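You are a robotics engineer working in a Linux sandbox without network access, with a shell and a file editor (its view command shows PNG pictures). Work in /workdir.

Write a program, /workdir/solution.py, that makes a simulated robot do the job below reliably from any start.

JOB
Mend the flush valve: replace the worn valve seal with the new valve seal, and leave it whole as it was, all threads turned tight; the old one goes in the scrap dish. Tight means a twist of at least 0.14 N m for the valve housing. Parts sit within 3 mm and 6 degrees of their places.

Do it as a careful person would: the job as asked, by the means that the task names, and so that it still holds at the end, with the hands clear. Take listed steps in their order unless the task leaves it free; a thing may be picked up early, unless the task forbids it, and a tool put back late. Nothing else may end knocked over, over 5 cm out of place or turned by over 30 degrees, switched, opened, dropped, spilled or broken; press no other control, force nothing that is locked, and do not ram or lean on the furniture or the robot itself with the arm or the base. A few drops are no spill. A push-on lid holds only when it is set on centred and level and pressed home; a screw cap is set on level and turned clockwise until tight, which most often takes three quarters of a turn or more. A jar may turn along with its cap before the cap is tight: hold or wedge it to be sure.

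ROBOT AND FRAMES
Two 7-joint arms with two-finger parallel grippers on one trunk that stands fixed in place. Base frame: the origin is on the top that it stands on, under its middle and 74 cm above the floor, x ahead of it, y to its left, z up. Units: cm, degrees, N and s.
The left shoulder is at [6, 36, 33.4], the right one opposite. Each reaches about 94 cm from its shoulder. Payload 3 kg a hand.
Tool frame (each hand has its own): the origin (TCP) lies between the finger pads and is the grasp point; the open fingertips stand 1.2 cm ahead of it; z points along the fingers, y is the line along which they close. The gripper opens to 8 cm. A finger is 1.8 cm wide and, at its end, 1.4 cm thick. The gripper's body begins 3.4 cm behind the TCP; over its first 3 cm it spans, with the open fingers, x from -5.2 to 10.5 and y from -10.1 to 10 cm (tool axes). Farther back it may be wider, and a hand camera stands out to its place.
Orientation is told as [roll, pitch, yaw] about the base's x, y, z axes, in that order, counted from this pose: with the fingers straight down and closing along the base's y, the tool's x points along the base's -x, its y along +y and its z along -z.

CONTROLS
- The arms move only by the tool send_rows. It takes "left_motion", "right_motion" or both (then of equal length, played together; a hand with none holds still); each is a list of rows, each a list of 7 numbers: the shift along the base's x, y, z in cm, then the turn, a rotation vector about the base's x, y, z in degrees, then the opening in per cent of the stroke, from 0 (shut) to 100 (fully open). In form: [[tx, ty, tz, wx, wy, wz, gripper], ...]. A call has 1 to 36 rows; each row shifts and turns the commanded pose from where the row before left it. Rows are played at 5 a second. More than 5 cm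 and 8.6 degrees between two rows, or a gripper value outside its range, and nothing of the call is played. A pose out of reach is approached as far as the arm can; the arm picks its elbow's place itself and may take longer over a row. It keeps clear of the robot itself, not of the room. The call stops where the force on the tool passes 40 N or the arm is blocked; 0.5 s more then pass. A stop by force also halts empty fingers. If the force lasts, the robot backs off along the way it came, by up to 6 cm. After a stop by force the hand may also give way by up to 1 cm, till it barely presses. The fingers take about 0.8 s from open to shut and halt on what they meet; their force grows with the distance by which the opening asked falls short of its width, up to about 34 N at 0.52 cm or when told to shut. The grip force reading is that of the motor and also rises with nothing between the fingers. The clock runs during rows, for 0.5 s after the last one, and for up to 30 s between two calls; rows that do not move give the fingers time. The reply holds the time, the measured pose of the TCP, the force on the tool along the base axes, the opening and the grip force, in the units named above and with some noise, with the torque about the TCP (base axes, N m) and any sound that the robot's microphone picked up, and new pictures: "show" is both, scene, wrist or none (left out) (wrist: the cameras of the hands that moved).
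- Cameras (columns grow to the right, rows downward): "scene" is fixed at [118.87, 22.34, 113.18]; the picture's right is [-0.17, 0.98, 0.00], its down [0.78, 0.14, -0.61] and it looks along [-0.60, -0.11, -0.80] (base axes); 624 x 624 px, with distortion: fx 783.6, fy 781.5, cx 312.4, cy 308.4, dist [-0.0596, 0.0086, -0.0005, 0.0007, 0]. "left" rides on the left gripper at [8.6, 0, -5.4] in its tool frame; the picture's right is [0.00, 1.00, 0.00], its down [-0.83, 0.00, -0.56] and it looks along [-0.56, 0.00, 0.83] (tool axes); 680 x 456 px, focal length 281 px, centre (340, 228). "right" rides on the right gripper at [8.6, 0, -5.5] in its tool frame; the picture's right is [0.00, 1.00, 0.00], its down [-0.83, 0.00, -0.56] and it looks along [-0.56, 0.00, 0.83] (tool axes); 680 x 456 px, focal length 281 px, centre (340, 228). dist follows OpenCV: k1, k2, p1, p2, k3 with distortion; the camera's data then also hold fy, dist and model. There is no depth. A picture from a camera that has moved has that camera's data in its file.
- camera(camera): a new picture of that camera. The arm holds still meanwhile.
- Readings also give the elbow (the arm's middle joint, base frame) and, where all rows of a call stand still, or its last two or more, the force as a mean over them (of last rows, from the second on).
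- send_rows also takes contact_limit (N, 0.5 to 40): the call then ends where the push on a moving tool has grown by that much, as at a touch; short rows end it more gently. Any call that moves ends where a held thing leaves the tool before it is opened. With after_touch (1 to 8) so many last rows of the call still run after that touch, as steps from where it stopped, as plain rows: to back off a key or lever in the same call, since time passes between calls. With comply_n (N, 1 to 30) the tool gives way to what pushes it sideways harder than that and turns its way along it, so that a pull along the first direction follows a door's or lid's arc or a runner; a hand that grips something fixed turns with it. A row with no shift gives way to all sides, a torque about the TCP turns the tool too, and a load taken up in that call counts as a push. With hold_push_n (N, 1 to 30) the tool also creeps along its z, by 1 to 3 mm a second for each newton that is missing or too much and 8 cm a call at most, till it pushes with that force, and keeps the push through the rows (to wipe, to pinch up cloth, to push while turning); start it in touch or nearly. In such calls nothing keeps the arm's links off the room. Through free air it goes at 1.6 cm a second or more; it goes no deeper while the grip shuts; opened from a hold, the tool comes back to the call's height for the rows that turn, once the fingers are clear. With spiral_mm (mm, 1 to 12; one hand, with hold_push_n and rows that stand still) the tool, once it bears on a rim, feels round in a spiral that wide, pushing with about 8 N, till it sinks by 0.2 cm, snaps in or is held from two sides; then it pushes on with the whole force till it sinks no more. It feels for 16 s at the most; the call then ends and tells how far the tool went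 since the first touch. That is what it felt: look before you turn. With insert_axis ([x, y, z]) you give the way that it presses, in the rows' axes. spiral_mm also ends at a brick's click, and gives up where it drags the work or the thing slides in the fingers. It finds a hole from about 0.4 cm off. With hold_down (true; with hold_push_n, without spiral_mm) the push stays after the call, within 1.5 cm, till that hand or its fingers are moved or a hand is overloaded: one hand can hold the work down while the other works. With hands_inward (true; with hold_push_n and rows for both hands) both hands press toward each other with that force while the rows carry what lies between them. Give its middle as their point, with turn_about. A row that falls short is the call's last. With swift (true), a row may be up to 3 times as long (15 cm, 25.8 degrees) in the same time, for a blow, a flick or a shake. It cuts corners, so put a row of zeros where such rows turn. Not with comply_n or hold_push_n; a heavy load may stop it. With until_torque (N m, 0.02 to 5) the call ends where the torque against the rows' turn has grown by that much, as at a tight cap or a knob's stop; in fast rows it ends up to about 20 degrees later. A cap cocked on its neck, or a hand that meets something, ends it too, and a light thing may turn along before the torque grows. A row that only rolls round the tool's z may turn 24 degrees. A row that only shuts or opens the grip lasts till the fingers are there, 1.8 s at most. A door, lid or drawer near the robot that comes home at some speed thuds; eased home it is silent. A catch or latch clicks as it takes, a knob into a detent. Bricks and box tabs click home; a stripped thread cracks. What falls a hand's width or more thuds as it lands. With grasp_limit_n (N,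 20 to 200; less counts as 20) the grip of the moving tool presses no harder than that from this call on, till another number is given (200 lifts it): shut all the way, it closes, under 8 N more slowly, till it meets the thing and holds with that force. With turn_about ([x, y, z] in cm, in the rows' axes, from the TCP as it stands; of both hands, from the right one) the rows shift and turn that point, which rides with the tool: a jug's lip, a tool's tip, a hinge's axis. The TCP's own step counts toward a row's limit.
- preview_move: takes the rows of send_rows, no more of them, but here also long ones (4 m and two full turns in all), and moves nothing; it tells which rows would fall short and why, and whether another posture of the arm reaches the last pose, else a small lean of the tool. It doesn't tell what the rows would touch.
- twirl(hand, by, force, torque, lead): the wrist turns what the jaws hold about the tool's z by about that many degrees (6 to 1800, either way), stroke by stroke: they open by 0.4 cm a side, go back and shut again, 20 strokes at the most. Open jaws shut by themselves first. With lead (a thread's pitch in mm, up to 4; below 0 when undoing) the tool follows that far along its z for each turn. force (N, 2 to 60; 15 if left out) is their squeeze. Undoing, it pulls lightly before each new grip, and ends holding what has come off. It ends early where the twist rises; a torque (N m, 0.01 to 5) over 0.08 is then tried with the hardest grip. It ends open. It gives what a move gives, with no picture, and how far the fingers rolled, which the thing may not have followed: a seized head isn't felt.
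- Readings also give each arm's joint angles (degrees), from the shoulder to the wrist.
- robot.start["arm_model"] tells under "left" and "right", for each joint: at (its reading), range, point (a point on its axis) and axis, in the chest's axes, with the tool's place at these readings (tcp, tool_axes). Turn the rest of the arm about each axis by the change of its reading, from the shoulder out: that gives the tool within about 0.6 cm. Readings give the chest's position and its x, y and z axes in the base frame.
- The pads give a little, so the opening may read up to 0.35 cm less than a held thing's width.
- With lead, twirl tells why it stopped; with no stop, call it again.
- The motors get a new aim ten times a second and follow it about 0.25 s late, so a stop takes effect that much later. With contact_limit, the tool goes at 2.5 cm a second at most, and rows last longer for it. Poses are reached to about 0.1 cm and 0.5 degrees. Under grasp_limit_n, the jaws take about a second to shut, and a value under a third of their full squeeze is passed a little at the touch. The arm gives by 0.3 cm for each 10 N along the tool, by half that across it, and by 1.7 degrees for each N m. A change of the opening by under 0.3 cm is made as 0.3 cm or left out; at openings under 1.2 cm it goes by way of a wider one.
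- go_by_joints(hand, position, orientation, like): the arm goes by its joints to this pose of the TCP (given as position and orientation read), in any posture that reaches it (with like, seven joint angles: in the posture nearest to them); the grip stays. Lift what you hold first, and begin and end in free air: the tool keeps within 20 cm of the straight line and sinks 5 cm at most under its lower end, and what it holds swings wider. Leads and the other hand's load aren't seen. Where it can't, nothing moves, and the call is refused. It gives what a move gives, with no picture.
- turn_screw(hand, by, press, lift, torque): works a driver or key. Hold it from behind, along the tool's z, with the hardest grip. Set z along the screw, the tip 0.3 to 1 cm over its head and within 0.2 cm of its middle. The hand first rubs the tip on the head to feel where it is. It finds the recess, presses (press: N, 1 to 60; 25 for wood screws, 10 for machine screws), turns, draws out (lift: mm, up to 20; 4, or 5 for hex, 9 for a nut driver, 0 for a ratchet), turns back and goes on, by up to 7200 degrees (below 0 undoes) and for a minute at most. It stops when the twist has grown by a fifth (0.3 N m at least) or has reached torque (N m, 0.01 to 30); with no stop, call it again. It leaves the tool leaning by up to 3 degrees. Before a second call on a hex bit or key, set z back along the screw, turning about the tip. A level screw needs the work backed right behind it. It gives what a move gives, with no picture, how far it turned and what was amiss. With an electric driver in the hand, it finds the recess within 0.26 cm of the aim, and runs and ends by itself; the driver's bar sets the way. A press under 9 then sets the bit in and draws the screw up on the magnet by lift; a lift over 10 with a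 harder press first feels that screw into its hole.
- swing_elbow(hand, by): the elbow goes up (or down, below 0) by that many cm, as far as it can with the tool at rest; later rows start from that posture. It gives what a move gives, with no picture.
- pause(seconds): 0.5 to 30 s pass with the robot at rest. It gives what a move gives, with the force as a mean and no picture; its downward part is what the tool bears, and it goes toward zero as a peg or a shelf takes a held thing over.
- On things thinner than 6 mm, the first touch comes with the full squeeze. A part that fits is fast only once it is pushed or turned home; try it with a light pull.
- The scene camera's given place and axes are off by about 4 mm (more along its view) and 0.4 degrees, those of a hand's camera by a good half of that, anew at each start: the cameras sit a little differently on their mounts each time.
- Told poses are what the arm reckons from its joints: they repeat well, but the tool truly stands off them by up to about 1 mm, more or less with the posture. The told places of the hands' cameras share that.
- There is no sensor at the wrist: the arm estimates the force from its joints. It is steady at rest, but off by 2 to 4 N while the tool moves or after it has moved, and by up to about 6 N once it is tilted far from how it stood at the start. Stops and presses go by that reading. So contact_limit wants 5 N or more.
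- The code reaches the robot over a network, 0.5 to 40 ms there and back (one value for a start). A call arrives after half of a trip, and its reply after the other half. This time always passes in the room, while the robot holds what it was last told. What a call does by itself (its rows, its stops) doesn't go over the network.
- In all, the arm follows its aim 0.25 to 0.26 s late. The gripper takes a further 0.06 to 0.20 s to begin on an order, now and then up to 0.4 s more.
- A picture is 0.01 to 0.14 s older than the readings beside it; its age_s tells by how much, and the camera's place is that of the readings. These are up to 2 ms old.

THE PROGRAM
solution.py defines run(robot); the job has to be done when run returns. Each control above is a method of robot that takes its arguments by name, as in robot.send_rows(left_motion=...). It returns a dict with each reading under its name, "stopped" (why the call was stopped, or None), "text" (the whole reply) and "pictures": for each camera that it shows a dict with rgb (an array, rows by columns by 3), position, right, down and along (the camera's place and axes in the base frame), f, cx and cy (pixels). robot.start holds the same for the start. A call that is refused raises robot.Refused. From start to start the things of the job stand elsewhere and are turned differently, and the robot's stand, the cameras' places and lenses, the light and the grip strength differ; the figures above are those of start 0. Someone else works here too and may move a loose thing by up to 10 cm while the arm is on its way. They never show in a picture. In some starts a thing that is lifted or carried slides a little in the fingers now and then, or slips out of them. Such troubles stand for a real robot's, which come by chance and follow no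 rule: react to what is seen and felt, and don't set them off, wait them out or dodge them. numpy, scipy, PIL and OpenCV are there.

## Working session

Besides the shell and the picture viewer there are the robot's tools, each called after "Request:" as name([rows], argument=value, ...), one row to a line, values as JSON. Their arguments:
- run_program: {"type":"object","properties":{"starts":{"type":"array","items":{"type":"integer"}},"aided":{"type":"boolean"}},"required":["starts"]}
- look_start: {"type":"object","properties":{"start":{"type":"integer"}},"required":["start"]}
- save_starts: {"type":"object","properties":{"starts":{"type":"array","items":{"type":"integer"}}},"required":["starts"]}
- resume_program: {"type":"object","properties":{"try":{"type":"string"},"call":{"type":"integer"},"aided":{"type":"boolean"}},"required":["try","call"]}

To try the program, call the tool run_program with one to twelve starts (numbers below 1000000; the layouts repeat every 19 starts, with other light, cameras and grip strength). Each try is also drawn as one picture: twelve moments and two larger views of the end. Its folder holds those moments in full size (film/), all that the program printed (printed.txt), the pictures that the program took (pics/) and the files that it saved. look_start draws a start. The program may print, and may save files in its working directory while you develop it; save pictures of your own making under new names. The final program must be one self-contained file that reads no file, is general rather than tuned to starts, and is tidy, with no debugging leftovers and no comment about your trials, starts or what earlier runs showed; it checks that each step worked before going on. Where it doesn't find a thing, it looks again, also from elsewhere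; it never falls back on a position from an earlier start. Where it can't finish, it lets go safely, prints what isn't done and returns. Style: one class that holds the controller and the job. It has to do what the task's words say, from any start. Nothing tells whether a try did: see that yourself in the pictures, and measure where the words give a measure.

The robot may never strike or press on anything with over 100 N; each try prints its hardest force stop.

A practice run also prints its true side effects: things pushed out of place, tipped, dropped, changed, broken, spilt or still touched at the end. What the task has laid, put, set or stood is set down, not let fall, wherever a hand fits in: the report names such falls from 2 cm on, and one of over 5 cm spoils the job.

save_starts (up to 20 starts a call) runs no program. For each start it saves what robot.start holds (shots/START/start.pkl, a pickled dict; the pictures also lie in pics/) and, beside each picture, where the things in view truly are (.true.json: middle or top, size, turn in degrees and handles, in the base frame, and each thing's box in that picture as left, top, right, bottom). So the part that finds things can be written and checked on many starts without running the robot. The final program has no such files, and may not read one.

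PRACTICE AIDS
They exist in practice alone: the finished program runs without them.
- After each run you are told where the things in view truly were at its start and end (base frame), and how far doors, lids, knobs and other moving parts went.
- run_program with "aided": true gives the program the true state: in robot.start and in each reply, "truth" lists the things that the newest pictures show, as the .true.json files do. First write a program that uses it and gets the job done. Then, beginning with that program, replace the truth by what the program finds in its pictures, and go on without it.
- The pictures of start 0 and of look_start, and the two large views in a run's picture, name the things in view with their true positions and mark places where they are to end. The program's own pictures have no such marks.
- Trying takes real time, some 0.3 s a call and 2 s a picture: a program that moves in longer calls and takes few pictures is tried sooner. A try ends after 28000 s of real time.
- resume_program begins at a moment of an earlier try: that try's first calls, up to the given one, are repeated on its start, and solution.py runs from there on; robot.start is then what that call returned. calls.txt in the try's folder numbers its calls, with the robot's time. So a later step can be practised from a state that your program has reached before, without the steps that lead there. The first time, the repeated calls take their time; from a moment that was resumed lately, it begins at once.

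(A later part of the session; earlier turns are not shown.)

```bash
cd /workdir && tmp/build.sh && cmp solution.py tmp/final_052.py && cat src/h_job.py
```

```text
1896 solution.py

    # ------------------------------------------------------------------ the steps of the job

    def survey(self):
        """Look over the table with both hands, find the things and map the rest."""
        for hand in HANDS:
            self.move(hand, lifted_to(self.aim[hand], 44))
        self.rest("left")
        views = []
        for shift in ((0, 0, 0), (8, 10, 4), (-6, 16, 0)):
            for hand in ("right", "left"):
                own = []
                for lookout in LOOKOUTS:
                    self.goes_to(hand, hand_pose(on_side(hand, np.add(lookout, shift)), AZIMUTHS, 34))
                    own.append(self.snap(hand))
                self.rest(hand)
                self.calibrate(hand, own)
                views += own
            missing = [name for name in ("valve", "seal", "dish") if not self.spot(views, name, (35, 0), 55)]
            if not missing:
                self.things["tray"], self.home = self.things["seal"], self.things["valve"]
                return self.chart(views)
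        raise RuntimeError(f"the {missing[0]} is nowhere to be seen")

    def shift_valve(self, targets, keep_yaw):
        """Carry the valve to the first of these poses that a hand gets to with room to spare."""
        def ease(option):
            return min(option["margin"], 1.5)

        def plan():
            options = (self.carry_option("valve", target, LEANS, keep_yaw) for target in targets)
            return max(filter(None, options), key=ease, default=None)

        hand, options = self.carrying("valve") or self.pick("valve", plan), []
        for turns in ((0,) if keep_yaw else AZIMUTHS, (-8, 8, -16, 16)):
            ways = [option for target in targets for option in self.put_options(hand, target, turns)]
            options += sorted(ways, key=ease, reverse=True)
        self.set_down(hand, (self.travel(options)["path"][-1] @ self.loads[hand]["grip"])[:3, 3])

    def homes(self):
        """The poses in which the valve counts as standing in its place, the very one first."""
        return [self.home, *shifted(self.home, 2.5 * heading(AZIMUTHS[::3]))]

    def make_room(self):
        """Move the valve if the hands cannot work on it where it stands, and it can be lifted."""
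        def gets_there(target):
            return self.put_options(carrier, target) if carrier else self.carry_option("valve", target, LEANS)

        carrier = self.carrying("valve")
        if not carrier and (any(self.loads.values()) or "housing" in self.stack and self.screwed < 200):
            return
        here = -1.0 if carrier else self.elbow_room(self.place("valve"))
        sites = []
        for target in self.free_spots("valve", (42, 0), 16)[:40] if here < 0.5 else ():
            margin = self.elbow_room(target[:3, 3])
            if margin > here + 1 and gets_there(target):
                sites.append((margin, target))
                if margin > 2.5:
                    break
        if sites:
            self.shift_valve([max(sites, key=lambda site: site[0])[1]], False)
        elif carrier:
            self.shift_valve(self.homes(), False)

    def over_valve(self, plan):
        """Bring a hand over the valve by the first of the options that a plan gives."""
        def best():
            self.make_room()
            return first(plan())

        return self.hover("valve", best)

    def meet(self, part):
        """Bring the hand that is to hold the valve near it while a part is pulled off.

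        Tells that hand, its azimuth, and the balls of its arm along the way that it is to go.
        """
        hold = self.over_valve(lambda: self.pairing(part, self.place("valve")))
        holder = hold["hand"]
        trace, _ = self.follow(holder, self.joints(holder)[None], hold["path"][None])
        return holder, AZIMUTHS[hold["number"]], self.balls(holder, trace[0])

    def join(self, hand, part, azimuth, other):
        """Bring the pulling hand over a part, clear of the holding arm, and look; tells its option."""
        paths = self.partner_paths(part, self.place("valve"), azimuth)
        option = self.travel(self.options(hand, paths, other, skip=("valve",), close_work=True))
        self.confirm(hand, "valve")
        return option

    def hold_valve(self, hand, azimuth, kind, height):
        """From behind the valve, grip its housing or its rod with a level hand."""
        self.jaws(hand, GRIPS[kind][1] + 2)
        _, behind, goal = holder_poses(self.place("valve"), azimuth, height)
        self.move(hand, behind, 2)
        self.move(hand, shifted(goal, -4.5 * heading(azimuth)), 2)
        self.creep(hand, goal)
        self.close_on(hand, kind)

    def leave_rod(self, hand, azimuth):
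        self.jaws(hand, 1.6)
        self.move(hand, holder_poses(self.place("valve"), azimuth, self.aim[hand][2, 3])[1], 1.5)

    def leave_housing(self, hand, azimuth):
        """Open the holding hand; should the valve go along with a pad, strip that off downwards."""
        self.jaws(hand, 8)
        for _ in range(4):
            if self.look(OTHER[hand], "valve") < 0.6:
                return self.withdraw(hand)
            self.feel(hand, lifted_to(self.aim[hand], 5.4), 28, 0.2)
            self.bear(hand, 0)
            self.move(hand, shifted(self.aim[hand], -1.5 * heading(azimuth)))
        raise RuntimeError(f"the valve clings to the {hand} hand")

    def pull_button(self):
        """One hand holds the housing down while the other pulls the button off."""
        if "button" in self.stack:
            holder, azimuth, swept = self.meet("button")
            hand = OTHER[holder]
            self.move(holder, holder_poses(self.place("valve"), azimuth, 7)[1], 2)
            pull = self.join(hand, "button", azimuth, swept)
            self.hold_valve(holder, azimuth, "housing", 7)
            self.grasp(pull, "valve", "button", SEATS["button"])
            if self.markings is None:
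                self.markings = markings(self.snap(hand), self.goal_of("button"))
            grip = np.linalg.inv(self.pose(hand)) @ self.goal_of("button")
            self.nudge(hand, 4.5, 0.15)
            self.expect(hand, "button")
            self.aim[hand] = self.pose(hand)
            self.take(hand, "button", self.aim[hand] @ grip)
            del self.stack["button"]
            self.withdraw(hand)
            self.leave_housing(holder, azimuth)
        self.put_aside("button")

    def put_aside(self, part):
        hand = self.carrying(part)
        if hand:
            self.rest(OTHER[hand])
            self.park(hand)

    def stroke(self, hand, degrees, push, rate):
        """Turn the gripped housing while pressing the valve on the table, and follow the thread.

        Tells how far the base has turned along, which it does once the twist beats its friction.
        """
        start, before = self.aim[hand], self.things["valve"]
        self.bear(hand, push)
        goal = turned(self.aim[hand], degrees)
        stopped = self.send(hand, line(self.aim[hand], goal, turn_step=rate), until_torque=0.7)
        if stopped and "torque" not in stopped:
            raise RuntimeError(f"the {hand} hand was stopped in a turn: {stopped}")
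        went = turn_between(start, self.aim[hand])[2]
        self.bear(hand, 0)
        self.jaws(hand, 8)
        centred = self.look(hand, "valve") < 0.5  # then the fingers will draw it back to their axis
        along = wrapped(yaw_of(self.things["valve"]) - yaw_of(before) - went / 2, 180) + went / 2
        axis = before if centred else self.things["valve"]
        self.things["valve"] = make_pose(axis[:3, 3], turned(before, along)[:3, :3])
        self.screwed = max(self.screwed + along - went, -360)
        self.stack["housing"] = SEATS["housing"] + THREAD_RISE * np.clip(1 - self.screwed / THREAD, 0, 1)
        return along

    def regrip(self, hand, azimuth):
        """Turn the open hand round the housing to this azimuth, and grip again."""
        self.aim[hand] = self.pose(hand)
        goal = grip_pose("housing", self.place("valve") + UP * self.stack["housing"], azimuth)
        self.glide(hand, line(self.aim[hand], goal, turn_step=20))
        self.move(hand, goal)
        self.close_on(hand, "housing")

    def unscrew_housing(self):
        """Turn the housing off, pressing the valve on the table so that it does not turn along."""
        if "housing" in self.stack:
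            option = self.over_valve(lambda: self.twist_options(self.place("valve")))
            hand, azimuth = option["hand"], stance(option["path"][0])[0]
            self.grasp(option, "valve", "housing", self.stack["housing"])
            for count in range(16):
                if self.screwed > THREAD - 20:
                    self.stroke(hand, 40, 33 if count else 24, 5)
                else:
                    self.stroke(hand, STROKE, 8, 16)
                self.regrip(hand, azimuth)
                if self.screwed < -30:
                    loose = shifted(self.things["valve"], UP * self.stack["housing"])
                    self.take(hand, "housing", turned(loose, THREAD - self.screwed))
                    if not self.valve_follows(hand, 1.5):
                        break
                    self.loads[hand] = None
                    self.nudge(hand, -1.5)
                    self.screwed = 100
            else:
                raise RuntimeError("the housing does not come off")
            del self.stack["housing"]
            self.screwed = 0
            self.move(hand, shifted(self.aim[hand], UP * 14), 1)
        self.put_aside("housing")

    def lift_plunger(self):
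        """Draw the plunger, with the float on it, off the rod."""
        def seated():
            return shifted(self.things["valve"], UP * self.stack["plunger"])

        if "plunger" in self.stack:
            option = self.over_valve(lambda: self.grip_options("plunger", seated()))
            hand = option["hand"]
            self.grasp(option, "valve", "plunger", self.stack["plunger"])
            self.take(hand, "plunger", seated())
            rise = ROD_TIP + 4 - self.stack.pop("plunger")
            self.move(hand, shifted(self.aim[hand], UP * rise), 1)
        self.put_aside("plunger")

    def press_seal(self, option, height, force):
        """Press a seal down the rod with the fingertips, which sets it level; tells where it got."""
        hand, (azimuth, lean) = option["hand"], stance(option["path"][0])
        over_foot = GRIPS["seal"][2] + np.dot((FINGERTIPS, 0.95), heading(lean)[:2])
        pose = grip_pose("seal", self.place("valve"), azimuth, lean)
        self.jaws(hand, 1.5)
        for z in (ROD_TIP + 1.6, ROD_TIP + 0.4):
            self.move(hand, lifted_to(pose, z + over_foot), 2)
        self.feel(hand, lifted_to(pose, height + over_foot), force, 0.2)
        self.bear(hand, 0)
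        reached = self.pose(hand)[2, 3] - over_foot
        self.withdraw(hand)
        return reached

    def draw_seal(self, hand, height):
        """Draw the gripped worn seal up the rod to this height, allowing for how both arms give."""
        over_foot = self.pose(hand)[2, 3] - self.stack["worn seal"]
        self.stack["worn seal"] = height
        for _ in range(5):
            short = height + over_foot - self.push(hand) / HOLD_STIFFNESS - self.pose(hand)[2, 3]
            if short < 0.2:
                break
            self.nudge(hand, short, 0.2)
        self.bear(hand, 0)
        self.stack["worn seal"] = self.pose(hand)[2, 3] - over_foot
        self.expect(hand, "worn seal")
        if self.stack["worn seal"] < min(height - 0.8, ROD_TIP):
            raise RuntimeError("the worn seal does not come up the rod")

    def pull_worn_seal(self):
        """Draw the worn seal up the rod, which the other hand holds first above and then below it."""
        if "worn seal" not in self.stack:
            return
        holder, azimuth, swept = self.meet("worn seal")
        hand, seat = OTHER[holder], SEATS["worn seal"]
        pull = self.join(hand, "worn seal", azimuth, swept)
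        if self.stack["worn seal"] != seat:
            reached = self.press_seal(pull, seat - 1.8, 30)
            if reached < seat - 0.7:
                self.lose(hand, "worn seal")
            self.stack["worn seal"] = max(reached, seat)
        self.grasp(pull, "valve", "worn seal", self.stack["worn seal"])
        self.hold_valve(holder, azimuth, "base", ROD_TIP - 0.9)
        self.draw_seal(hand, seat + 1.8)
        self.jaws(hand, 5.3)
        self.aim[hand] = self.pose(hand)  # clear of the seat, the pads can take more of the seal
        self.nudge(hand, self.stack["worn seal"] + 0.75 - self.aim[hand][2, 3])
        self.close_on(hand, "worn seal")
        grip = np.linalg.inv(self.pose(hand)) @ shifted(self.things["valve"], UP * self.stack["worn seal"])
        self.draw_seal(hand, 9.2)
        self.leave_rod(holder, azimuth)
        self.hold_valve(holder, azimuth, "base", 7)
        self.draw_seal(hand, ROD_TIP + 2.5)
        self.aim[hand] = self.pose(hand)
        self.take(hand, "worn seal", self.aim[hand] @ grip)
        del self.stack["worn seal"]
        self.withdraw(hand)
        self.withdraw(holder)

    def scrap_worn_seal(self):
        """Lay the worn seal in the dish, by way of the table if that hand cannot get there."""
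        def plan():
            return self.handiest(self.put_options(hand, self.goal_of("worn seal"), skip=("dish",)))

        def scrapped():
            return np.linalg.norm((self.place("worn seal") - self.place("dish"))[:2]) < 3.5

        hand = self.carrying("worn seal")
        if hand:
            self.rest(OTHER[hand])
            if not plan():
                self.park(hand)
        elif scrapped():
            return
        hand = self.fetch("worn seal", lambda: self.onward_option("worn seal"))
        self.hover("dish", plan)
        azimuth, lean = stance(self.aim[hand])
        self.set_down(hand, self.goal_of("worn seal")[:3, 3] - heading(azimuth) * lean / 45)
        if not scrapped():
            raise RuntimeError("the worn seal is not in the dish")

    def bring(self, part, keep_yaw=False):
        """Carry a part to over the rod, if asked and if possible turned as it sat; tells the hand."""
        def pick_plan():
            return self.carry_option(part, self.goal_of(part), keep_yaw=keep_yaw) or self.onward_option(part)

        def put_plan():
            ways = [self.put_options(hand, self.goal_of(part), turns, 18 - SEATS[part], ("valve",))
                    for turns in (((0,), AZIMUTHS) if keep_yaw else (AZIMUTHS,))]
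            return self.handiest(first(filter(None, ways)) or [])

        self.make_room()
        hand = self.fetch(part, pick_plan)
        self.hover("valve", put_plan)
        return hand

    def near_tip(self, hand, shift=0.0):
        """Bring the load down to just over the tip of the rod, provided that it still sits well."""
        load = self.loads[hand]
        if np.linalg.norm(load["slide"]) + abs(self.width(hand) - load["width"]) > 0.35:
            raise RuntimeError(f"the {load['name']} has slid in the fingers")
        for height in (1.4, 0.8, 0.4):
            self.move(hand, self.tool_over(hand, self.place("valve") + shift + UP * (ROD_TIP + height)), 0.5)

    def foot_height(self, hand):
        return (self.pose(hand) @ self.loads[hand]["grip"])[2, 3]

    def sink(self, hand, height, limit, step=0.15):
        """Lower the load's foot to this height, unless it takes too much; tells where it got."""
        drop = self.foot_height(hand) - height
        self.feel(hand, shifted(self.aim[hand], -UP * drop), limit, step)
        self.nudge(hand, 0)
        return self.foot_height(hand)

    def thread_on(self, hand, height, force):
        """Get the load over the tip of the rod down to this height, feeling round if it catches."""
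        if self.sink(hand, height - force / 2 / STIFFNESS, force) < height + 0.4:
            return
        self.bear(hand, 2)
        self.send(hand, self.aim[hand][None].repeat(3, 0), hold_push_n=force, spiral_mm=5)
        self.aim[hand] = self.pose(hand)
        if self.foot_height(hand) > height + 0.4 and self.sink(hand, height - 0.5, force) > height + 0.4:
            raise RuntimeError(f"the {self.loads[hand]['name']} does not go on the rod")

    def tap(self, hand, force):
        """Ease off and press the load down again with about this force."""
        eased = lifted_to(self.aim[hand], self.pose(hand)[2, 3] + 0.2)
        self.send(hand, np.array([eased] * 2))
        self.nudge(hand, -0.2 - force / STIFFNESS, 0.2)

    def find_hole(self, hand):
        """Touch the seal on the rod, spot after spot, till the tip is in its hole; tells the rim's height.

        Rubber drags the loose valve, so the seal is lifted between the spots. The first is well off
        the hole. Where the hand gets lower than there, light taps draw the valve in under it.
        """
        side, rim = self.aim[hand][:3, 1], 0.0
        for shift in (0.8 * side, 0 * side, *0.35 * heading(AZIMUTHS[::4]), *0.65 * heading(AZIMUTHS[2::4])):
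            self.near_tip(hand, shift)
            self.sink(hand, ROD_TIP - 0.8, 6)
            rim = max(rim, self.pose(hand)[2, 3])
            for _ in range(5):
                if 0.04 < rim - self.pose(hand)[2, 3] < 0.2:
                    self.tap(hand, 7)
            if rim - self.pose(hand)[2, 3] >= 0.2:
                return rim
            self.move(hand, lifted_to(self.aim[hand], rim + 1))
            self.confirm(hand, "valve")
        raise RuntimeError("the hole of the seal is not to be found")

    def start_seal(self, hand):
        """Press the seal on the tip of the rod with growing force, and make sure that it is on."""
        rim = self.find_hole(hand)
        for force in range(7, 32, 3):
            if self.pose(hand)[2, 3] > rim - 1.1:
                self.tap(hand, force)
        self.bear(hand, 0)
        self.look(hand, "valve")
        off = (self.pose(hand) @ self.loads[hand]["grip"])[:2, 3] - self.place("valve")[:2]
        depth = rim - self.pose(hand)[2, 3]
        if depth < 0.9 or np.linalg.norm(off) > 0.6:
            self.pull_test(hand)
        self.leave_on(hand, ROD_TIP - depth)

    def pull_test(self, hand):
        """Make sure that the load holds on the rod, by lifting the valve with it."""
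        if not self.valve_follows(hand, 1.2):
            raise RuntimeError(f"the {self.loads[hand]['name']} does not hold on the rod")
        self.nudge(hand, -1.2)

    def leave_on(self, hand, height):
        """Let go of the load at this height on the valve, and see that it stays there."""
        part = self.loads[hand]["name"]
        self.stack[part] = height
        self.let_go(hand)
        self.withdraw(hand)
        self.look(hand, "valve")
        if not self.shows(hand, part):
            self.lose(hand, part)

    def fit_seal(self):
        """Start the new seal on the rod, and press it some way down."""
        if "seal" not in self.stack:
            self.start_seal(self.bring("seal"))
        option = self.over_valve(lambda: self.grip_options("valve", self.things["valve"]))
        self.stack["seal"] = self.press_seal(option, 9, 30)
        if self.stack["seal"] > 10.8:
            raise RuntimeError("the seal does not slide down the rod")

    def fit_plunger(self):
        if self.stack.get("plunger") != SEATS["plunger"]:
            self.lift_plunger()  # should it have dropped on the rod
            hand = self.bring("plunger")
            self.near_tip(hand)
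            self.thread_on(hand, 12.9, 7)
            self.sink(hand, SEATS["plunger"] - 0.2, 24, 0.25)
            self.bear(hand, 26)
            self.bear(hand, 3)
            self.check_load(self.snap(hand))
            self.stack["seal"] = self.foot_height(hand) - GRIPS["seal"][2]
            if self.stack["seal"] > SEATS["seal"] + 0.35:
                raise RuntimeError("the seal has not gone home")
            self.stack["seal"] = SEATS["seal"]
            self.leave_on(hand, SEATS["plunger"])

    def set_housing_on(self):
        """Set the housing on turned as it sat; its thread brings it round to that again."""
        if "housing" not in self.stack:
            hand = self.bring("housing", keep_yaw=True)
            self.near_tip(hand)
            self.sink(hand, 5.0, 9, 0.45)
            if self.sink(hand, 1.8, 8) > 3.3:
                raise RuntimeError("the housing does not go down on its thread")
            self.leave_on(hand, SEATS["housing"] + THREAD_RISE)

    def tighten_housing(self):
        """Turn the housing on till the base turns along, which under this push takes some 0.35 N m."""
        option = self.over_valve(lambda: self.twist_options(self.place("valve")))
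        hand, azimuth = option["hand"], stance(option["path"][-1])[0]
        self.grasp(option, "valve", "housing", self.stack["housing"])
        self.jaws(hand, 8)
        for _ in range(20):
            self.regrip(hand, azimuth)
            degrees = np.clip(THREAD - 10 - self.screwed, 30, STROKE)
            if self.stroke(hand, -degrees, 22, degrees / 8) < -6 and self.screwed > THREAD - 150:
                self.stack["housing"] = SEATS["housing"]
                return self.withdraw(hand)
        raise RuntimeError("the housing does not get tight")

    def fit_button(self):
        """Press the button on, turned as it sat, until it snaps or holds when it is pulled."""
        self.pull_button()  # should it have dropped on the rod
        for _ in range(3):
            hand = self.bring("button", keep_yaw=True)
            held = self.pose(hand) @ self.loads[hand]["grip"]
            if abs(turn_between(self.things["valve"], held)[2]) < 2:
                break
        self.near_tip(hand)
        self.thread_on(hand, SEATS["button"] + 0.5, 9)
        self.heard = ""
        self.sink(hand, SEATS["button"] - 2, 30, 0.1)
        self.bear(hand, 0)
        if "snap" not in self.heard:
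            self.pull_test(hand)
        self.leave_on(hand, SEATS["button"])

    def return_valve(self):
        """Stand the valve back as it stood, if the work has moved or turned it."""
        if self.carrying("valve"):  # the grip has not served, so it is set down for a new one
            self.make_room()
        off = np.linalg.inv(self.home) @ self.things["valve"]
        if np.linalg.norm(off[:2, 3]) > 3 or abs(yaw_of(off)) > 18:
            self.shift_valve(self.homes(), True)

    def clear_hands(self):
        for hand in HANDS:
            self.withdraw(hand)
        for hand in HANDS:
            self.rest(hand)

    def steps(self):
        return [("look over the table", self.survey),
                ("pull the button off", self.pull_button),
                ("unscrew the housing", self.unscrew_housing),
                ("lift the plunger off", self.lift_plunger),
                ("pull the worn seal off", self.pull_worn_seal),
                ("lay the worn seal in the scrap dish", self.scrap_worn_seal),
                ("put the new seal on", self.fit_seal),
                ("push the seal home with the plunger", self.fit_plunger),
                ("set the housing on", self.set_housing_on),
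                ("turn the housing tight", self.tighten_housing),
                ("press the button on", self.fit_button),
                ("stand the valve back in its place", self.return_valve),
                ("take the hands clear", self.clear_hands)]
```

```bash
cd /workdir && cat src/i_run.py src/z_run.py src/d_motion.py; cat dev/p1.py; cat dev/d1.py
```

```text
    # ------------------------------------------------------------------ running the job

    def attempt(self, action, *arguments):
        """Do something; tells whether it worked, and prints why if it did not."""
        try:
            action(*arguments)
        except (RuntimeError, LookupError, ValueError, self.robot.Refused) as setback:
            print(f"Setback: {setback}")
            return False
        return True

    def recover(self):
        """Take the hands clear, find and set right whatever is lost, and free them for a new grip."""
        for hand in sorted(HANDS, key=lambda hand: stance(self.pose(hand))[1] < 70):
            self.withdraw(hand)
        for _ in range(3):
            while self.lost:
                hand, name = self.lost[0]
                if not self.caught_on_rod(hand, name):
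                    self.hunt(hand, name)
                del self.lost[0]
                if name in TILTS and name in self.things:
                    self.examine(name)
            if not self.tilts:
                break
            self.set_right(first(self.tilts))
        else:
            raise RuntimeError("a part that has fallen over does not stay on its foot")
        for part in SEATS:
            self.put_aside(part)

    def carry_out(self, step):
        """Do a step, and after a setback try it anew; tells whether it is done."""
        self.shunned.clear()
        for _ in range(10):
            known = len(self.shunned)
            if self.attempt(step):
                return True
            if len(self.shunned) == known:
                self.shunned.clear()
            if not any(self.attempt(self.recover) for _ in range(3)):
                break
        return False

    def work(self):
        steps = self.steps()
        for done, (_, step) in enumerate(steps):
            if not self.carry_out(step):
                if self.carrying("valve"):
                    self.attempt(self.make_room)
                self.attempt(self.clear_hands)
                print("Not done: " + "; ".join(title for title, _ in steps[done:]) + ".")
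                return
        print("The flush valve is mended.")


def run(robot):
    ValveJob(robot).work()

    # ------------------------------------------------------------------ moving

    def note(self, hand, reply):
        """Take in a reply; tells why the call was stopped, if it was."""
        self.reading.update(reply)
        self.heard += "".join(reply["text"].split("heard:")[1:])
        if reply["stopped"]:
            self.aim[hand] = self.pose(hand)
        for side, load in self.loads.items():
            gone = side == hand and "left the tool" in (reply["stopped"] or "")
            if load and self.opening[side] == 0 and (gone or self.width(side) < load["width"] / 2):
                self.lose(side, load["name"])
        return reply["stopped"]

    def lose(self, hand, name):
        """Note that a thing is no longer at the hand, and break off the step."""
        self.things[name] = make_pose(at_height(self.pose(hand)[:3, 3], 0), np.eye(3))
        self.stack.pop(name, None)
        self.loads[hand] = None
        self.lost.append((hand, name))
        raise RuntimeError(f"the {hand} hand has lost the {name}")

    def rows(self, hand, poses):
        """The rows that lead a hand from its aim through poses, as an argument of a control."""
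        rows = [[*(pose[:3, 3] - aim[:3, 3]), *turn_between(aim, pose), self.opening[hand]]
                for aim, pose in zip([self.aim[hand], *poses], poses)]
        return {hand + "_motion": np.round(rows, 4).tolist()}

    def send(self, hand, poses, **options):
        """Lead the hand through poses, one a row. Tells why it stopped, if it did."""
        for begin in range(0, len(poses), 36):
            part = poses[begin:begin + 36]
            reply = self.robot.send_rows(**self.rows(hand, part), **options)
            self.aim[hand] = part[-1]
            if self.note(hand, reply):
                return reply["stopped"]
        return None

    def glide(self, hand, poses, **options):
        """Follow poses through free air."""
        stopped = self.send(hand, np.concatenate([poses, poses[-1:]]), **options)
        self.aim[hand] = self.pose(hand)
        self.idle_force[hand] = self.reading[hand + "_force"][2]
        if stopped:
            raise RuntimeError(f"the {hand} hand was stopped on its way: {stopped}")

    def move(self, hand, pose, step=4.0):
        self.glide(hand, line(self.aim[hand], pose, step))

    def creep(self, hand, pose):
        """Move where things are close, and give up at a touch."""
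        self.glide(hand, line(self.aim[hand], pose, 0.45), contact_limit=8)

    def feel(self, hand, pose, limit, step=0.15):
        """Move slowly until the push grows by the limit; tells whether it did."""
        stopped = self.send(hand, line(self.aim[hand], pose, step), contact_limit=limit)
        if stopped and "force" not in stopped:
            raise RuntimeError(f"the {hand} hand was stopped at its work: {stopped}")
        return bool(stopped)

    def nudge(self, hand, rise, step=0.25):
        """Shift the aim up or down while in touch, and let the hand come to rest."""
        goal = shifted(self.aim[hand], UP * rise)
        stopped = self.send(hand, np.concatenate([line(self.aim[hand], goal, step), [goal] * 2]))
        if stopped:
            raise RuntimeError(f"the {hand} hand was stopped at its work: {stopped}")

    def push(self, hand):
        return self.reading[hand + "_force"][2] - self.idle_force[hand]

    def bear(self, hand, force):
        """Press down with this force; with none, ease off whatever the hand pushes or pulls."""
        for _ in range(3):
            if abs(force - self.push(hand)) < 2.5:
                break
            self.nudge(hand, (self.push(hand) - force) / STIFFNESS)

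    def jaws(self, hand, width):
        self.opening[hand] = min(100.0, width / 0.08)
        self.send(hand, self.aim[hand][None].repeat(2, 0))

    def gets_to(self, option):
        """Try to bring a hand to the start of a planned path, in a posture that can follow it."""
        hand, goal = option["hand"], option["path"][0]
        for attempt in range(3):
            route = self.route(option) if attempt != 1 else None
            if route is not None:
                self.glide(hand, route)
            elif not self.change_posture(option):
                break
            if mismatch(self.pose(hand), goal) < 2 and self.fitness(option, self.joints(hand)[None])[0] > -1:
                if "fall short" not in self.robot.preview_move(**self.rows(hand, option["path"]))["text"]:
                    return True
                break
        self.shunned.append((hand, goal))
        return False

    def handiest(self, options):
        """The first option that needs no change of posture, or else the first of all."""
        return first(option for option in options[:16] if self.route(option) is not None) or first(options)

    def travel(self, options):
        """Take the handiest of these options that the hand gets to, and tell which it is."""
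        for _ in range(min(len(options), 5)):
            option = self.handiest(options)
            if self.gets_to(option):
                return option
            options = [other for other in options if other is not option]
        raise RuntimeError("the hand does not get to its work")

    def fitness(self, option, joints):
        """What there is to spare when the option's path is begun from these postures."""
        paths = np.repeat(option["path"][None], len(joints), 0)
        _, margins = self.rate(option["hand"], joints, paths, option["other"], **option["conditions"])
        return margins.min(1) - min(option["margin"] - 1.0, 0.0)

    def route(self, option):
        """The shortest safe rows to the start of a planned path, if there are any."""
        hand, start, goal = option["hand"], self.aim[option["hand"]], option["path"][0]
        routes = []
        for height, long_way in itertools.product((0, 26, 34, 42, 50), (False, True)):
            risen, above = (lifted_to(pose, max(pose[2, 3], height)) for pose in (start, goal))
            across = sweep(self.arms[hand]["points"][0], risen, above, long_way)
            routes.append(np.concatenate([line(start, across[0]), across[1:], line(across[-1], goal)]))
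        other = self.standing(OTHER[hand])
        joints = np.tile(self.joints(hand), (len(routes), 1))
        trace, margins = self.rate(hand, joints, padded(routes), other)
        ends = np.minimum(self.margin(hand, joints[0], other), margins[:, -1])
        spare = margins.min(1) - np.clip(ends - 0.5, -3, 0)
        safe = np.minimum(spare, self.fitness(option, trace[:, -1]))
        merits = np.minimum(safe, 2) - np.array([len(route) for route in routes]) / 20
        return routes[np.argmax(np.where(safe >= 0, merits, -np.inf))] if safe.max() >= 0 else None

    def clear_reach(self, hand, begins, ends, needed, lowest):
        """Which share of each straight way by the joints is safe, from its beginning on."""
        ways = np.linspace(begins, ends, 25, axis=1)[:, 1:]
        tools = self.tool_at(hand, ways)
        safe = self.margin(hand, ways, self.standing(OTHER[hand])) >= needed
        safe &= (tools[..., 2, 3] >= lowest) & (tools[..., 2, 2] < 0.3)
        if self.loads[hand]:
            safe &= (tools @ self.loads[hand]["grip"])[..., 2, 2] > self.loads[hand]["upright"]
        return np.logical_and.accumulate(safe, 1).mean(1)

    def swing(self, hand, ends, needed, lowest):
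        """Postures that lead safely from one end to the other, by two random trees that meet."""
        trees = [[[end]] for end in ends]
        for turn in range(30):
            growing, facing = trees[turn % 2], trees[1 - turn % 2][-30:]
            goals = [way[-1] for way in facing] + list(self.dice.normal(ends.mean(0), 15 + 2 * turn, (30, 7)))
            tips = np.array([way[-1] for way in growing])
            nearest = np.linalg.norm(tips[:, None] - goals, axis=2).argmin(0)
            shares = self.clear_reach(hand, tips[nearest], goals, needed, lowest)
            ways = [growing[i] + rest[::-1] for i, rest, share in zip(nearest, facing, shares) if share == 1]
            if ways:
                way = min(ways, key=lambda way: np.abs(np.diff(way, axis=0)).max(1).sum())
                return way[::-1] if turn % 2 else way
            growing += [growing[i] + [tips[i] + (share - 0.08) * (goal - tips[i])]
                        for i, goal, share in zip(nearest, goals, shares) if share > 0.15]
        return []

    def change_posture(self, option):
        """Rise, go by the joints to above the start of a path and come down; tells if it set out."""
        hand, goal = option["hand"], option["path"][0]
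        rises = np.array([[lifted_to(pose, z) for z in np.linspace(pose[2, 3], 58, 12)]
                          for pose in (self.aim[hand], goal)])
        joints = np.array([self.joints(hand), option["trace"][0]])
        trace, margins = self.rate(hand, joints, rises, self.standing(OTHER[hand]))
        fine = np.minimum.accumulate(margins, 1) >= np.minimum(margins[:, :1] - 0.5, 0)
        ends = (0, 1), np.where(fine, np.minimum(margins, 3) - abs(rises[..., 2, 3] - 46) / 15, -99).argmax(1)
        way = self.swing(hand, trace[ends], min(margins[ends].min() - 0.3, 1.5),
                         min(rises[ends][:, 2, 3].min() - 2, 22))
        if not way:
            return False
        self.move(hand, rises[ends][0])
        for begin, end in zip(way, way[1:]):
            for posture in np.linspace(begin, end, int(np.abs(end - begin)[:6].max() / 60) + 2)[1:]:
                pose = self.tool_at(hand, posture)
                try:
                    reply = self.robot.go_by_joints(hand=hand, position=pose[:3, 3].tolist(),
                                                    orientation=roll_pitch_yaw(pose), like=posture.tolist())
                except self.robot.Refused:
                    return True
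                if self.note(hand, reply):
                    raise RuntimeError(f"the {hand} arm was stopped on its way: {reply['stopped']}")
                self.aim[hand] = self.pose(hand)
        self.move(hand, goal)
        return True

    def goes_to(self, hand, poses):
        """Try to go to whichever of these poses suits the arm best."""
        options = sorted(self.options(hand, poses[:, None], self.standing(OTHER[hand])), key=self.effort)
        return any(map(self.gets_to, options[:4]))

    def effort(self, option):
        return np.abs(option["trace"][0] - self.joints(option["hand"])).max() / 60 - option["merit"]

    def rest(self, hand):
        """Take a hand to where it waits; the other one goes first if it stands in the way."""
        def retires(side):
            spot = on_side(side, REST)
            return np.linalg.norm(self.pose(side)[:3, 3] - spot) < 2 or self.goes_to(side, hand_pose(spot, AZIMUTHS))

        if not (retires(hand) or retires(OTHER[hand]) and retires(hand)):
            raise RuntimeError(f"the {hand} hand does not get out of the way")
        self.resting[hand] = self.standing(hand)

import pickle
def run(robot):
    j=ValveJob(robot); h='left'; j.opening[h]=0
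    def show(tag,pic=True):
        r=robot.camera(camera=h) if pic else j.reading
        print(tag,r[h+'_position'],r[h+'_orientation'],r[h+'_force'],r[h+'_ft_torque'],r[h+'_gripper_width'],[(t['name'][:9],np.round(t['centre'],2).tolist(),t.get('foot_top_z'),t.get('tilt')) for t in r.get('truth',[]) if t['name'] in('valve base','new valve seal')])
    show('start')
    for f in range(7,32,3):
        try: j.tap(h,f)
        except RuntimeError as e: print(e)
        show(f)

import pickle, time, glob, traceback
np.set_printoptions(precision=2,suppress=True,linewidth=200)
_log=open('log.txt','w'); _print=print
def print(*a): _print(*a,file=_log,flush=True)
TRUE={"valve":"valve base","seal":"new valve seal","worn seal":"worn valve seal","plunger":"valve plunger","housing":"valve housing","button":"flush button","dish":"scrap dish"}
class Proxy:
    def __init__(s,robot): s.r=robot; s.start=robot.start; s.Refused=robot.Refused; s.n=0; s.truth={}; s.upd(robot.start)
    def upd(s,r):
        for t in (r.get('truth') or []):
            if t['name'] not in s.truth or 'foot_top_z' in t: s.truth[t['name']]=t
    def __getattr__(s,k):
        def f(**a):
            try: r=getattr(s.r,k)(**a)
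            except s.Refused as e: print('  REFUSED',k,str(e)[:200]); raise
            s.n+=1; s.upd(r)
            if k=='preview_move':
                if 'short' in r['text']: print('  PREVIEW',r['text'][:300])
            elif k!='camera':
                h='left' if 'left_motion' in a or a.get('hand')=='left' else 'right'
                ex=' '.join(l for l in r['text'].split('\n') if not l.startswith(("left_","right_","chest","clock","left joints","right joints","stops so","head pan")))
                o={x:(np.round(y).astype(int).tolist() if x=='like' else y) for x,y in a.items() if not x.endswith(('motion','position','orientation','hand'))}
                print(f"   .{s.n} {r['clock']:.0f}s {h[0]} {len(a.get(h+'_motion',[]))} {o or ''} p{r[h+'_position']} o{r[h+'_orientation']} f{r[h+'_force']} tz{r[h+'_ft_torque'][2]} w{r[h+'_gripper_width']} {ex[:260]}")
            return r
        return f
class Dev(ValveJob):
    def tr(s,name):
        t=s.robot.truth.get(TRUE.get(name))
        if not t or 'foot_top_z' not in t: return None
        return np.array([*t['centre'][:2],t['foot_top_z'][0]]),t['yaw'],t['tilt']
    def snap(s,hand):
        v=super().snap(hand)
        pickle.dump(dict({k:x for k,x in v.items() if k!='tint'},truth=dict(s.robot.truth),things=dict(s.things),stack=dict(s.stack),loads=pickle.loads(pickle.dumps(s.loads)),width=s.width(hand)),open(f'v{s.robot.n:03d}.pkl','wb'))
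        return v
    def spot(s,views,name,around,radius):
        ok=super().spot(views,name,around,radius)
        t=s.tr(name)
        if ok: print(f'  spot#{s.robot.n}',name,radius,s.place(name),round(yaw_of(s.things[name]),1),*(('err',s.place(name)-t[0],'yaw',t[1],'tilt',t[2]) if t else ()))
        else: print(f'  spot#{s.robot.n}',name,radius,'NOT FOUND',t)
        return ok
    def showload(s,view,tag):
        l=s.loads[view['hand']]; p=view['tool']@l['grip']; t=s.tr(l['name'])
        print(f'  {tag}#{s.robot.n}',l['name'],p[:3,3],'up',p[:2,2],*(('err',p[:3,3]-t[0],'yaw',round(yaw_of(p)),t[1],'tilt',t[2]) if t else ()))
    def learn_load(s,view): super().learn_load(view); s.showload(view,'learn')
    def check_load(s,view): super().check_load(view); s.showload(view,'check')
    def stroke(s,h,d,p,r):
        a=super().stroke(h,d,p,r); print('  stroke',d,p,'along',round(a,1),'screwed',round(s.screwed),'housing',s.tr('housing')); return a
    def change_posture(s,o):
        print('  POSTURE',o['hand'],s.joints(o['hand']),'->',np.round(o['trace'][0])); r=super().change_posture(o); print("  ->",s.joints(o["hand"]),r); return r
    def key(s,r): return (r['clock'],*r['left_joint angles'],*r['right_joint angles'])
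    def save(s,k,tag=''):
        s.step=k
        pickle.dump((s.key(s.reading),k,s.robot.n,s.robot.truth,{a:b for a,b in s.__dict__.items() if a not in('robot','reading')}),open(f'state_{k}{tag}.pkl','wb'))
        if not tag: pickle.dump(dict(s.__dict__,robot=None,reading={a:b for a,b in s.reading.items() if a!='pictures'}),open(f'full_{k}.pkl','wb'))
    def recover(s):
        if hasattr(s,'step'): s.save(s.step,f'_r{s.robot.n}')
        pickle.dump(dict(s.__dict__,robot=None,reading={a:b for a,b in s.reading.items() if a!='pictures'}),open(f'full_r{s.robot.n}.pkl','wb')); super().recover()
def run(robot):
    p=Proxy(robot); first=0
    if robot.start['clock']>0:
        j=Dev.__new__(Dev); j.robot=p; j.reading=dict(robot.start); best=None
        for f in sorted(glob.glob('/workdir/runs/*/state_*.pkl'))[::-1]:
            d=pickle.load(open(f,'rb')); e=np.abs(np.subtract(d[0],j.key(robot.start)))[1:].max()+.1*abs(d[0][0]-robot.start['clock'])
            if best is None or e<best[0]: best=(e,f,d)
        print('resume',best[:2]); _,first,p.n,p.truth,state=best[2]; j.lost=[]; j.shunned=[]; j.tilts={}; j.markings=None; j.dice=np.random.default_rng(0); j.__dict__.update(state)
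        if '_r' in best[1].split('/')[-1] and 'main' not in globals(): any(j.attempt(j.recover) for _ in range(3))
    else: j=Dev(p)
    if 'main' in globals(): return main(j)
    for k,(title,step) in enumerate(j.steps()):
        if k<first: continue
        j.save(k); print('STEP',k,title,'call',p.n,'t',j.reading['clock'])
        try: ok=j.carry_out(step)
        except Exception:
            print(traceback.format_exc()); _print(traceback.format_exc()[-300:]); ok=False
        if not ok: _print('FAILED',title); print('FAILED',title); break
    for c in ('scene','left','right'): p.camera(camera=c)
    print('END',*[(n,*j.tr(n)) for n in TRUE if j.tr(n)])
```

```bash
cd /workdir && cat src/g_hand.py; cat src/a_head.py | head -90; cat runs/052_start98/printed.txt; sed -n 285,330p runs/052_start98/calls.txt | cut -c1-220
```

```text
    # ------------------------------------------------------------------ handling

    def hover(self, name, plan):
        """Bring a hand over a thing by a plan, which is made anew while the thing is found moved."""
        for _ in range(8):
            option = plan()
            if option is None:
                break
            self.rest(OTHER[option["hand"]])
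            if self.gets_to(option) and self.look(option["hand"], name) < 1.2:
                return option
        raise RuntimeError(f"no hand gets to work at the {name}")

    def expect(self, hand, kind):
        """See by the opening that the fingers are shut on a thing of this kind."""
        if kind == "button" and self.width(hand) < 1:
            self.lose(hand, kind)
        if abs(self.width(hand) - GRIPS[kind][1]) > (0.65 if "seal" in kind else 0.4):
            raise RuntimeError(f"the {hand} hand has missed the {kind}")

    def close_on(self, hand, kind):
        self.jaws(hand, 0)
        self.expect(hand, kind)

    def come_close(self, option, name, kind, seat=0.0):
        """Bring the open hand down to just over a thing, or over a part that sits that high on it."""
        hand, (_, width, height) = option["hand"], GRIPS[kind]
        self.jaws(hand, width + 2.2)
        over = max(self.place(name)[2] + seat + height, ROD_TIP * (name == "valve")) + 3
        self.move(hand, lifted_to(grip_pose(kind, self.place(name), *stance(option["path"][0])), over), 2)

    def grasp(self, option, name, kind, seat=0.0):
        """Come down on a thing, or on a part that sits that high on it, and grip it."""
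        hand, width = option["hand"], GRIPS[kind][1]
        self.come_close(option, name, kind, seat)
        self.confirm(hand, name)
        goal = grip_pose(kind, self.place(name) + UP * seat, *stance(option["path"][0]))
        self.move(hand, lifted_to(goal, self.aim[hand][2, 3] - 1), 1)
        self.creep(hand, shifted(goal, UP * 0.6))
        self.feel(hand, goal, 7, 0.2)
        self.jaws(hand, 0)
        for _ in range(3):
            if self.width(hand) > width + 0.55:  # the fingertips have caught what it sits on
                self.jaws(hand, width + 2.2)
                self.nudge(hand, 0.15)
                self.jaws(hand, 0)
        self.expect(hand, kind)

    def take(self, hand, name, pose):
        """Note that the hand has a thing, which stands in this pose, between its fingers."""
        upright = -1 if name in self.tilts else 0.93 if name == "valve" else 0.7  # the least cosine of its tilt
        self.loads[hand] = dict(name=name, grip=np.linalg.inv(self.pose(hand)) @ pose, upright=upright,
                                width=self.width(hand), seen=None, slide=np.zeros(3))
        if name not in ("valve", "worn seal"):
            self.learn_load(self.snap(hand))

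    def pick(self, name, plan):
        """Lift a loose thing; tells with which hand."""
        option = self.hover(name, plan)
        hand = option["hand"]
        self.grasp(option, name, self.grip_kind(name))
        self.take(hand, name, self.things[name])
        seen = self.pose(hand) @ self.loads[hand]["grip"]
        rolled = (seen - self.things[name])[:3, 3]
        if np.linalg.norm(rolled) > 0.3:  # it has rolled off the middle of the pads as they shut
            self.let_go(hand)
            self.move(hand, shifted(self.aim[hand], rolled), 0.3)
            self.close_on(hand, self.grip_kind(name))
            self.take(hand, name, seen)
        del self.things[name]
        self.move(hand, shifted(self.aim[hand], UP * 12), 2)
        return hand

    def fetch(self, part, plan):
        """Have a part in a hand; one that lies where the plan finds no way is first moved."""
        if not self.carrying(part) and plan() is None:
            self.park(self.pick(part, lambda: self.lift_option(part)))
        return self.carrying(part) or self.pick(part, plan)

    def carrying(self, name):
        return next((hand for hand in HANDS if self.loads[hand] and self.loads[hand]["name"] == name), None)

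    def put_options(self, hand, target, turns=AZIMUTHS, lift=12, skip=()):
        """Ways for the hand to bring what it carries down to the target, turned by any of these."""
        to_tool = np.linalg.inv(self.loads[hand]["grip"])
        paths = [down_to(turned(target, turn) @ to_tool, lift) for turn in turns]
        return self.either_hand(paths, (hand,), skip=skip)

    def tool_over(self, hand, foot):
        """The hand's pose that has its load upright on this place, turned as it is now."""
        grip = self.loads[hand]["grip"]
        return make_pose(foot, spin(UP, yaw_of(self.aim[hand] @ grip))) @ np.linalg.inv(grip)

    def let_go(self, hand):
        self.bear(hand, 0)
        self.jaws(hand, max(self.width(hand), GRIPS[self.loads[hand]["name"]][1]) + 1.6)
        self.loads[hand] = None
        self.aim[hand] = self.pose(hand)

    def set_down(self, hand, foot):
        """Stand what the hand carries on the place below it, and see that it stands."""
        load = self.loads[hand]
        self.check_load(self.snap(hand))
        goal = self.tool_over(hand, foot)
        self.move(hand, shifted(goal, UP * 3), 2)
        if not (self.feel(hand, shifted(goal, UP), 8, 0.45) or self.feel(hand, shifted(goal, -2 * UP), 5)):
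            raise RuntimeError(f"nothing bears the {load['name']}")
        self.things[load["name"]] = make_pose(foot, spin(UP, yaw_of(self.pose(hand) @ load["grip"])))
        self.let_go(hand)
        self.move(hand, shifted(self.aim[hand], UP * 12), 2)
        self.look(hand, load["name"])

    def park(self, hand):
        """Stand what the hand carries where it is least in the way of what is still to do."""
        name, valve = self.loads[hand]["name"], self.place("valve")
        needed = min(self.elbow_room(valve), 2) - 0.5
        spots = [(self.effort(options[0]) + rank / 20, target, options)
                 for rank, target in enumerate(self.free_spots(name, valve, 13, (hand,))[:70])
                 if (options := self.put_options(hand, target, AZIMUTHS[::2]))]
        rated = []
        for _, target, options in sorted(spots, key=lambda spot: spot[0]):
            self.things[name] = target
            onward = self.onward_option(name)
            spare = min(self.elbow_room(valve), needed) - (3 * max(0.6 - onward["margin"], 0) if onward else 20)
            spare -= 20 * ("seal" in self.things and self.lift_option("seal") is None)
            del self.things[name]
            rated.append((spare, target, options))
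            if spare >= needed:
                break
        if not rated:
            raise RuntimeError(f"there is no place for the {name}")
        _, target, options = max(rated, key=lambda spot: spot[0])
        self.travel(options)
        self.set_down(hand, target[:3, 3])

    def hand_over(self, giver):
        """Pass an upside-down part to the other hand, which takes it by its top; tells how it then sits."""
        taker, load = OTHER[giver], self.loads[giver]
        part = load["grip"] @ tipped(load["name"], 180)
        grips = grip_pose(load["name"], np.zeros(3), yaw_of(np.linalg.inv(part)[:, 1:]) + np.array([0, 180]))
        back, rolls = make_pose(-9 * UP, np.eye(3)), make_pose(0 * UP, spin(UP, (45, -45)))
        meetings = hand_pose(box((38, 52), (-12, 12), (36,))[:, None, None], AZIMUTHS[::2, None], 90) @ rolls
        self.rest(taker)
        for give in self.either_hand([polyline(pose, pose @ back) for pose in meetings.reshape(-1, 4, 4)], (giver,)):
            paths = [polyline(pose @ back, pose) for pose in give["path"][0] @ part @ grips]
            takes = self.options(taker, paths, self.balls(giver, give["trace"]), close_work=True)
            if takes and self.gets_to(give):
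                self.jaws(taker, GRIPS[load["name"]][1] + 2.2)
                grip = grips[self.travel(takes)["number"]]
                self.creep(taker, self.pose(giver) @ part @ grip)
                self.close_on(taker, load["name"])
                self.let_go(giver)
                self.loads[taker] = dict(load, grip=np.linalg.inv(grip), seen=None)
                return taker
        raise RuntimeError(f"the hands cannot meet to turn the {load['name']} over")

    def set_right(self, part):
        """Stand a part that has fallen over on its foot again."""
        def top_first():
            return first(option for option in self.grip_options(part, self.things[part]) if option["number"] == 0)

        if self.tilts[part] == 90:
            hand = self.fetch(part, top_first)
            _, along, lean = LYING[part]
            self.loads[hand].update(grip=np.linalg.inv(hand_pose(UP * along, 0, lean)), seen=None)
            del self.tilts[part]
        else:
            giver = self.fetch(part, lambda: self.lift_option(part))
            hand = self.hand_over(giver)
            del self.tilts[part]
            self.move(giver, shifted(self.aim[giver], -9 * self.aim[giver][:3, 2]), 1.5)
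        self.put_aside(part)
        self.lost.append((hand, part))

    def withdraw(self, hand):
        """Take a hand up and out from between the things, letting go of all but its load."""
        self.aim[hand] = self.pose(hand)
        azimuth, lean = stance(self.aim[hand])
        away = self.things.get("valve", np.eye(4))[:3, 3] - self.aim[hand][:3, 3]
        if not self.loads[hand] and self.opening[hand] == 0:
            self.bear(hand, 0)
            self.jaws(hand, 8 if lean < 70 and np.hypot(*away[:2]) < 3 else self.width(hand) + 1.6)
        if lean > 70 and self.aim[hand][2, 3] < 16:
            back = max(12 - away @ heading(azimuth), 0)
            self.move(hand, shifted(self.aim[hand], -heading(azimuth) * back), 1.5)
        foot = self.aim[hand] @ (self.loads[hand]["grip"] if self.loads[hand] else np.eye(4))
        if foot[2, 3] < 17:
            self.move(hand, shifted(self.aim[hand], UP * (19 - foot[2, 3])), 1.5)
"""Mend the flush valve: strip it, change its seal and build it up again.

Lengths are in cm, angles in degrees, forces in N; poses are 4 x 4 matrices in the base frame.
"""
import itertools

import cv2
import numpy as np
from scipy import ndimage
from scipy.spatial.transform import Rotation

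HANDS = ("left", "right")
OTHER = {"left": "right", "right": "left"}
SIDEWAYS = np.array([0.0, 1.0, 0.0])
UP = np.array([0.0, 0.0, 1.0])
FINGERS_DOWN = np.diag([-1.0, 1.0, -1.0])
AZIMUTHS = np.arange(0.0, 360.0, 15.0)
FINGERTIPS = 1.25  # how far they stand ahead of the grasp point
STIFFNESS = 21.0  # N for each cm that the arm and the pads give along the tool
HOLD_STIFFNESS = 33.0  # the same for a level hand that holds the valve down
UNEASE = np.array([0.003, 0.008, 0.006, 0.004, 0.005, 0.003, 0.004])  # a degree off mid-range
REST = (25.0, 66.0, 46.0)  # where the left hand waits; the right one waits opposite
LOOKOUTS = [(24.0, 8.0, 46.0), (55.0, 5.0, 44.0), (52.0, 42.0, 44.0)]

# Balls that cover the right wrist and hand (the left is their mirror image):
# x, y, z in the tool frame, and radius.
HAND_BALLS = np.array(
    [(0, 0, -b, 4.9) for b in (13.5, 19, 25)]
    + [(0, y, -b, 2.4) for y in (-8, -4, 0, 4, 8) for b in (5.4, 8.5)]
    + [(0, y, -b, 1.4) for y in (-4.8, 4.8) for b in (0, 2.5)]
    + [(0, -7, -13, 2.8), (-4, 0, -6, 2.2), (9.3, 0, -6.3, 2.0), (5.5, 0, -8, 1.2)])
# Upright cylinders that cover the trunk and the arms' columns: x, y, radius, top.
TRUNK_POSTS = [(1, 0, 7.5, 16), (-3, 0, 3.0, 120),
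               (6, 36, 7, 36), (1, 36, 11, 8), (6, -36, 7, 36), (1, -36, 11, 8)]
KEEP_OUT = [(6, 36, 9.8, 13), (6, -36, 9.8, 13)]  # the berth that the arms give their columns
# The same for the things of the job: radius, top.
THING_POSTS = {"valve": [(6.6, 1.1), (2.9, 14.3)], "dish": [(7.2, 2.2)], "tray": [(7.2, 1.1)],
               "seal": [(2.2, 1.8)], "worn seal": [(2.2, 1.8)], "button": [(2.1, 1.9)],
               "housing": [(2.9, 10.2)], "plunger": [(2.2, 6.4)]}

# The map of the table top: corner, cell size and number of cells along x, y and z.
MAP_CORNER = np.array([-30.0, -90.0, 0.0])
MAP_CELL = 1.5
MAP_SHAPE = (88, 121, 32)
TALLEST = 28.0  # taken as the height of whatever cannot be seen over


def first(items):
    return next(iter(items), None)


def cross_matrix(axis):
    return np.cross(np.eye(3), axis)


def spin(axis, degrees):
    """Rotation matrices about one unit axis."""
    k = cross_matrix(axis)
    angle = np.radians(np.asarray(degrees, float))[..., None, None]
    return np.eye(3) + np.sin(angle) * k + (1 - np.cos(angle)) * (k @ k)


def apply(matrix, vector):
    return (matrix @ np.asarray(vector)[..., None])[..., 0]


def transposed(matrix):
    return np.swapaxes(matrix, -1, -2)


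def wrapped(degrees, period=360):
    return (degrees + period / 2) % period - period / 2


def heading(azimuth):
    return apply(spin(UP, azimuth), np.array([1.0, 0.0, 0.0]))


def at_height(place, z):
    return np.array([place[0], place[1], z], float)


def make_pose(position, rotation):
    position, rotation = np.asarray(position, float), np.asarray(rotation, float)
    pose = np.zeros(np.broadcast_shapes(position.shape[:-1], rotation.shape[:-2]) + (4, 4))
    pose[..., :3, :3], pose[..., :3, 3], pose[..., 3, 3] = rotation, position, 1
    return pose


def hand_pose(position, azimuth, lean=0.0):
Setback: the left hand was stopped at its work: stopped in row 10 (left hand): the force on the tool passed its limit at 44 N (the readings are from after the stop); the commanded pose is now the measured one
Setback: the left hand was stopped on its way: stopped in row 2 (left hand): the force on the tool passed its limit at 56 N (the readings are from after the stop); the commanded pose is now the measured one
Setback: the left hand has lost the seal
Setback: the seal is nowhere to be seen
Not done: put the new seal on; push the seal home with the plunger; set the housing on; turn the housing tight; press the button on; stand the valve back in its place; take the hands clear.
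285 466.0 s preview_move
286 466.0 s camera
287 468.0 s send_rows
288 469.1 s send_rows
289 470.0 s send_rows
290 471.6 s send_rows
291 472.7 s send_rows
292 473.6 s send_rows
293 473.6 s camera
294 474.8 s send_rows
295 475.9 s send_rows
296 476.9 s send_rows
297 478.6 s send_rows
298 479.7 s send_rows
299 480.6 s send_rows
300 482.1 s send_rows
301 483.0 s send_rows
302 484.7 s send_rows
303 485.6 s send_rows
304 487.6 s send_rows
305 488.5 s send_rows
306 490.4 s send_rows
307 491.3 s send_rows
308 493.4 s send_rows
309 494.3 s send_rows
310 496.6 s send_rows
311 497.6 s send_rows
312 499.9 s send_rows
313 500.8 s send_rows
314 503.3 s send_rows
315 504.2 s send_rows
316 506.7 s send_rows
317 508.4 s send_rows
318 514.1 s send_rows
319 514.2 s preview_move
320 514.2 s camera
321 515.1 s send_rows
322 516.8 s send_rows
323 521.1 s send_rows
324 521.1 s preview_move
325 521.1 s camera
326 522.3 s send_rows
327 523.4 s send_rows
328 524.7 s send_rows
329 526.6 s send_rows
330 529.2 s send_rows
```

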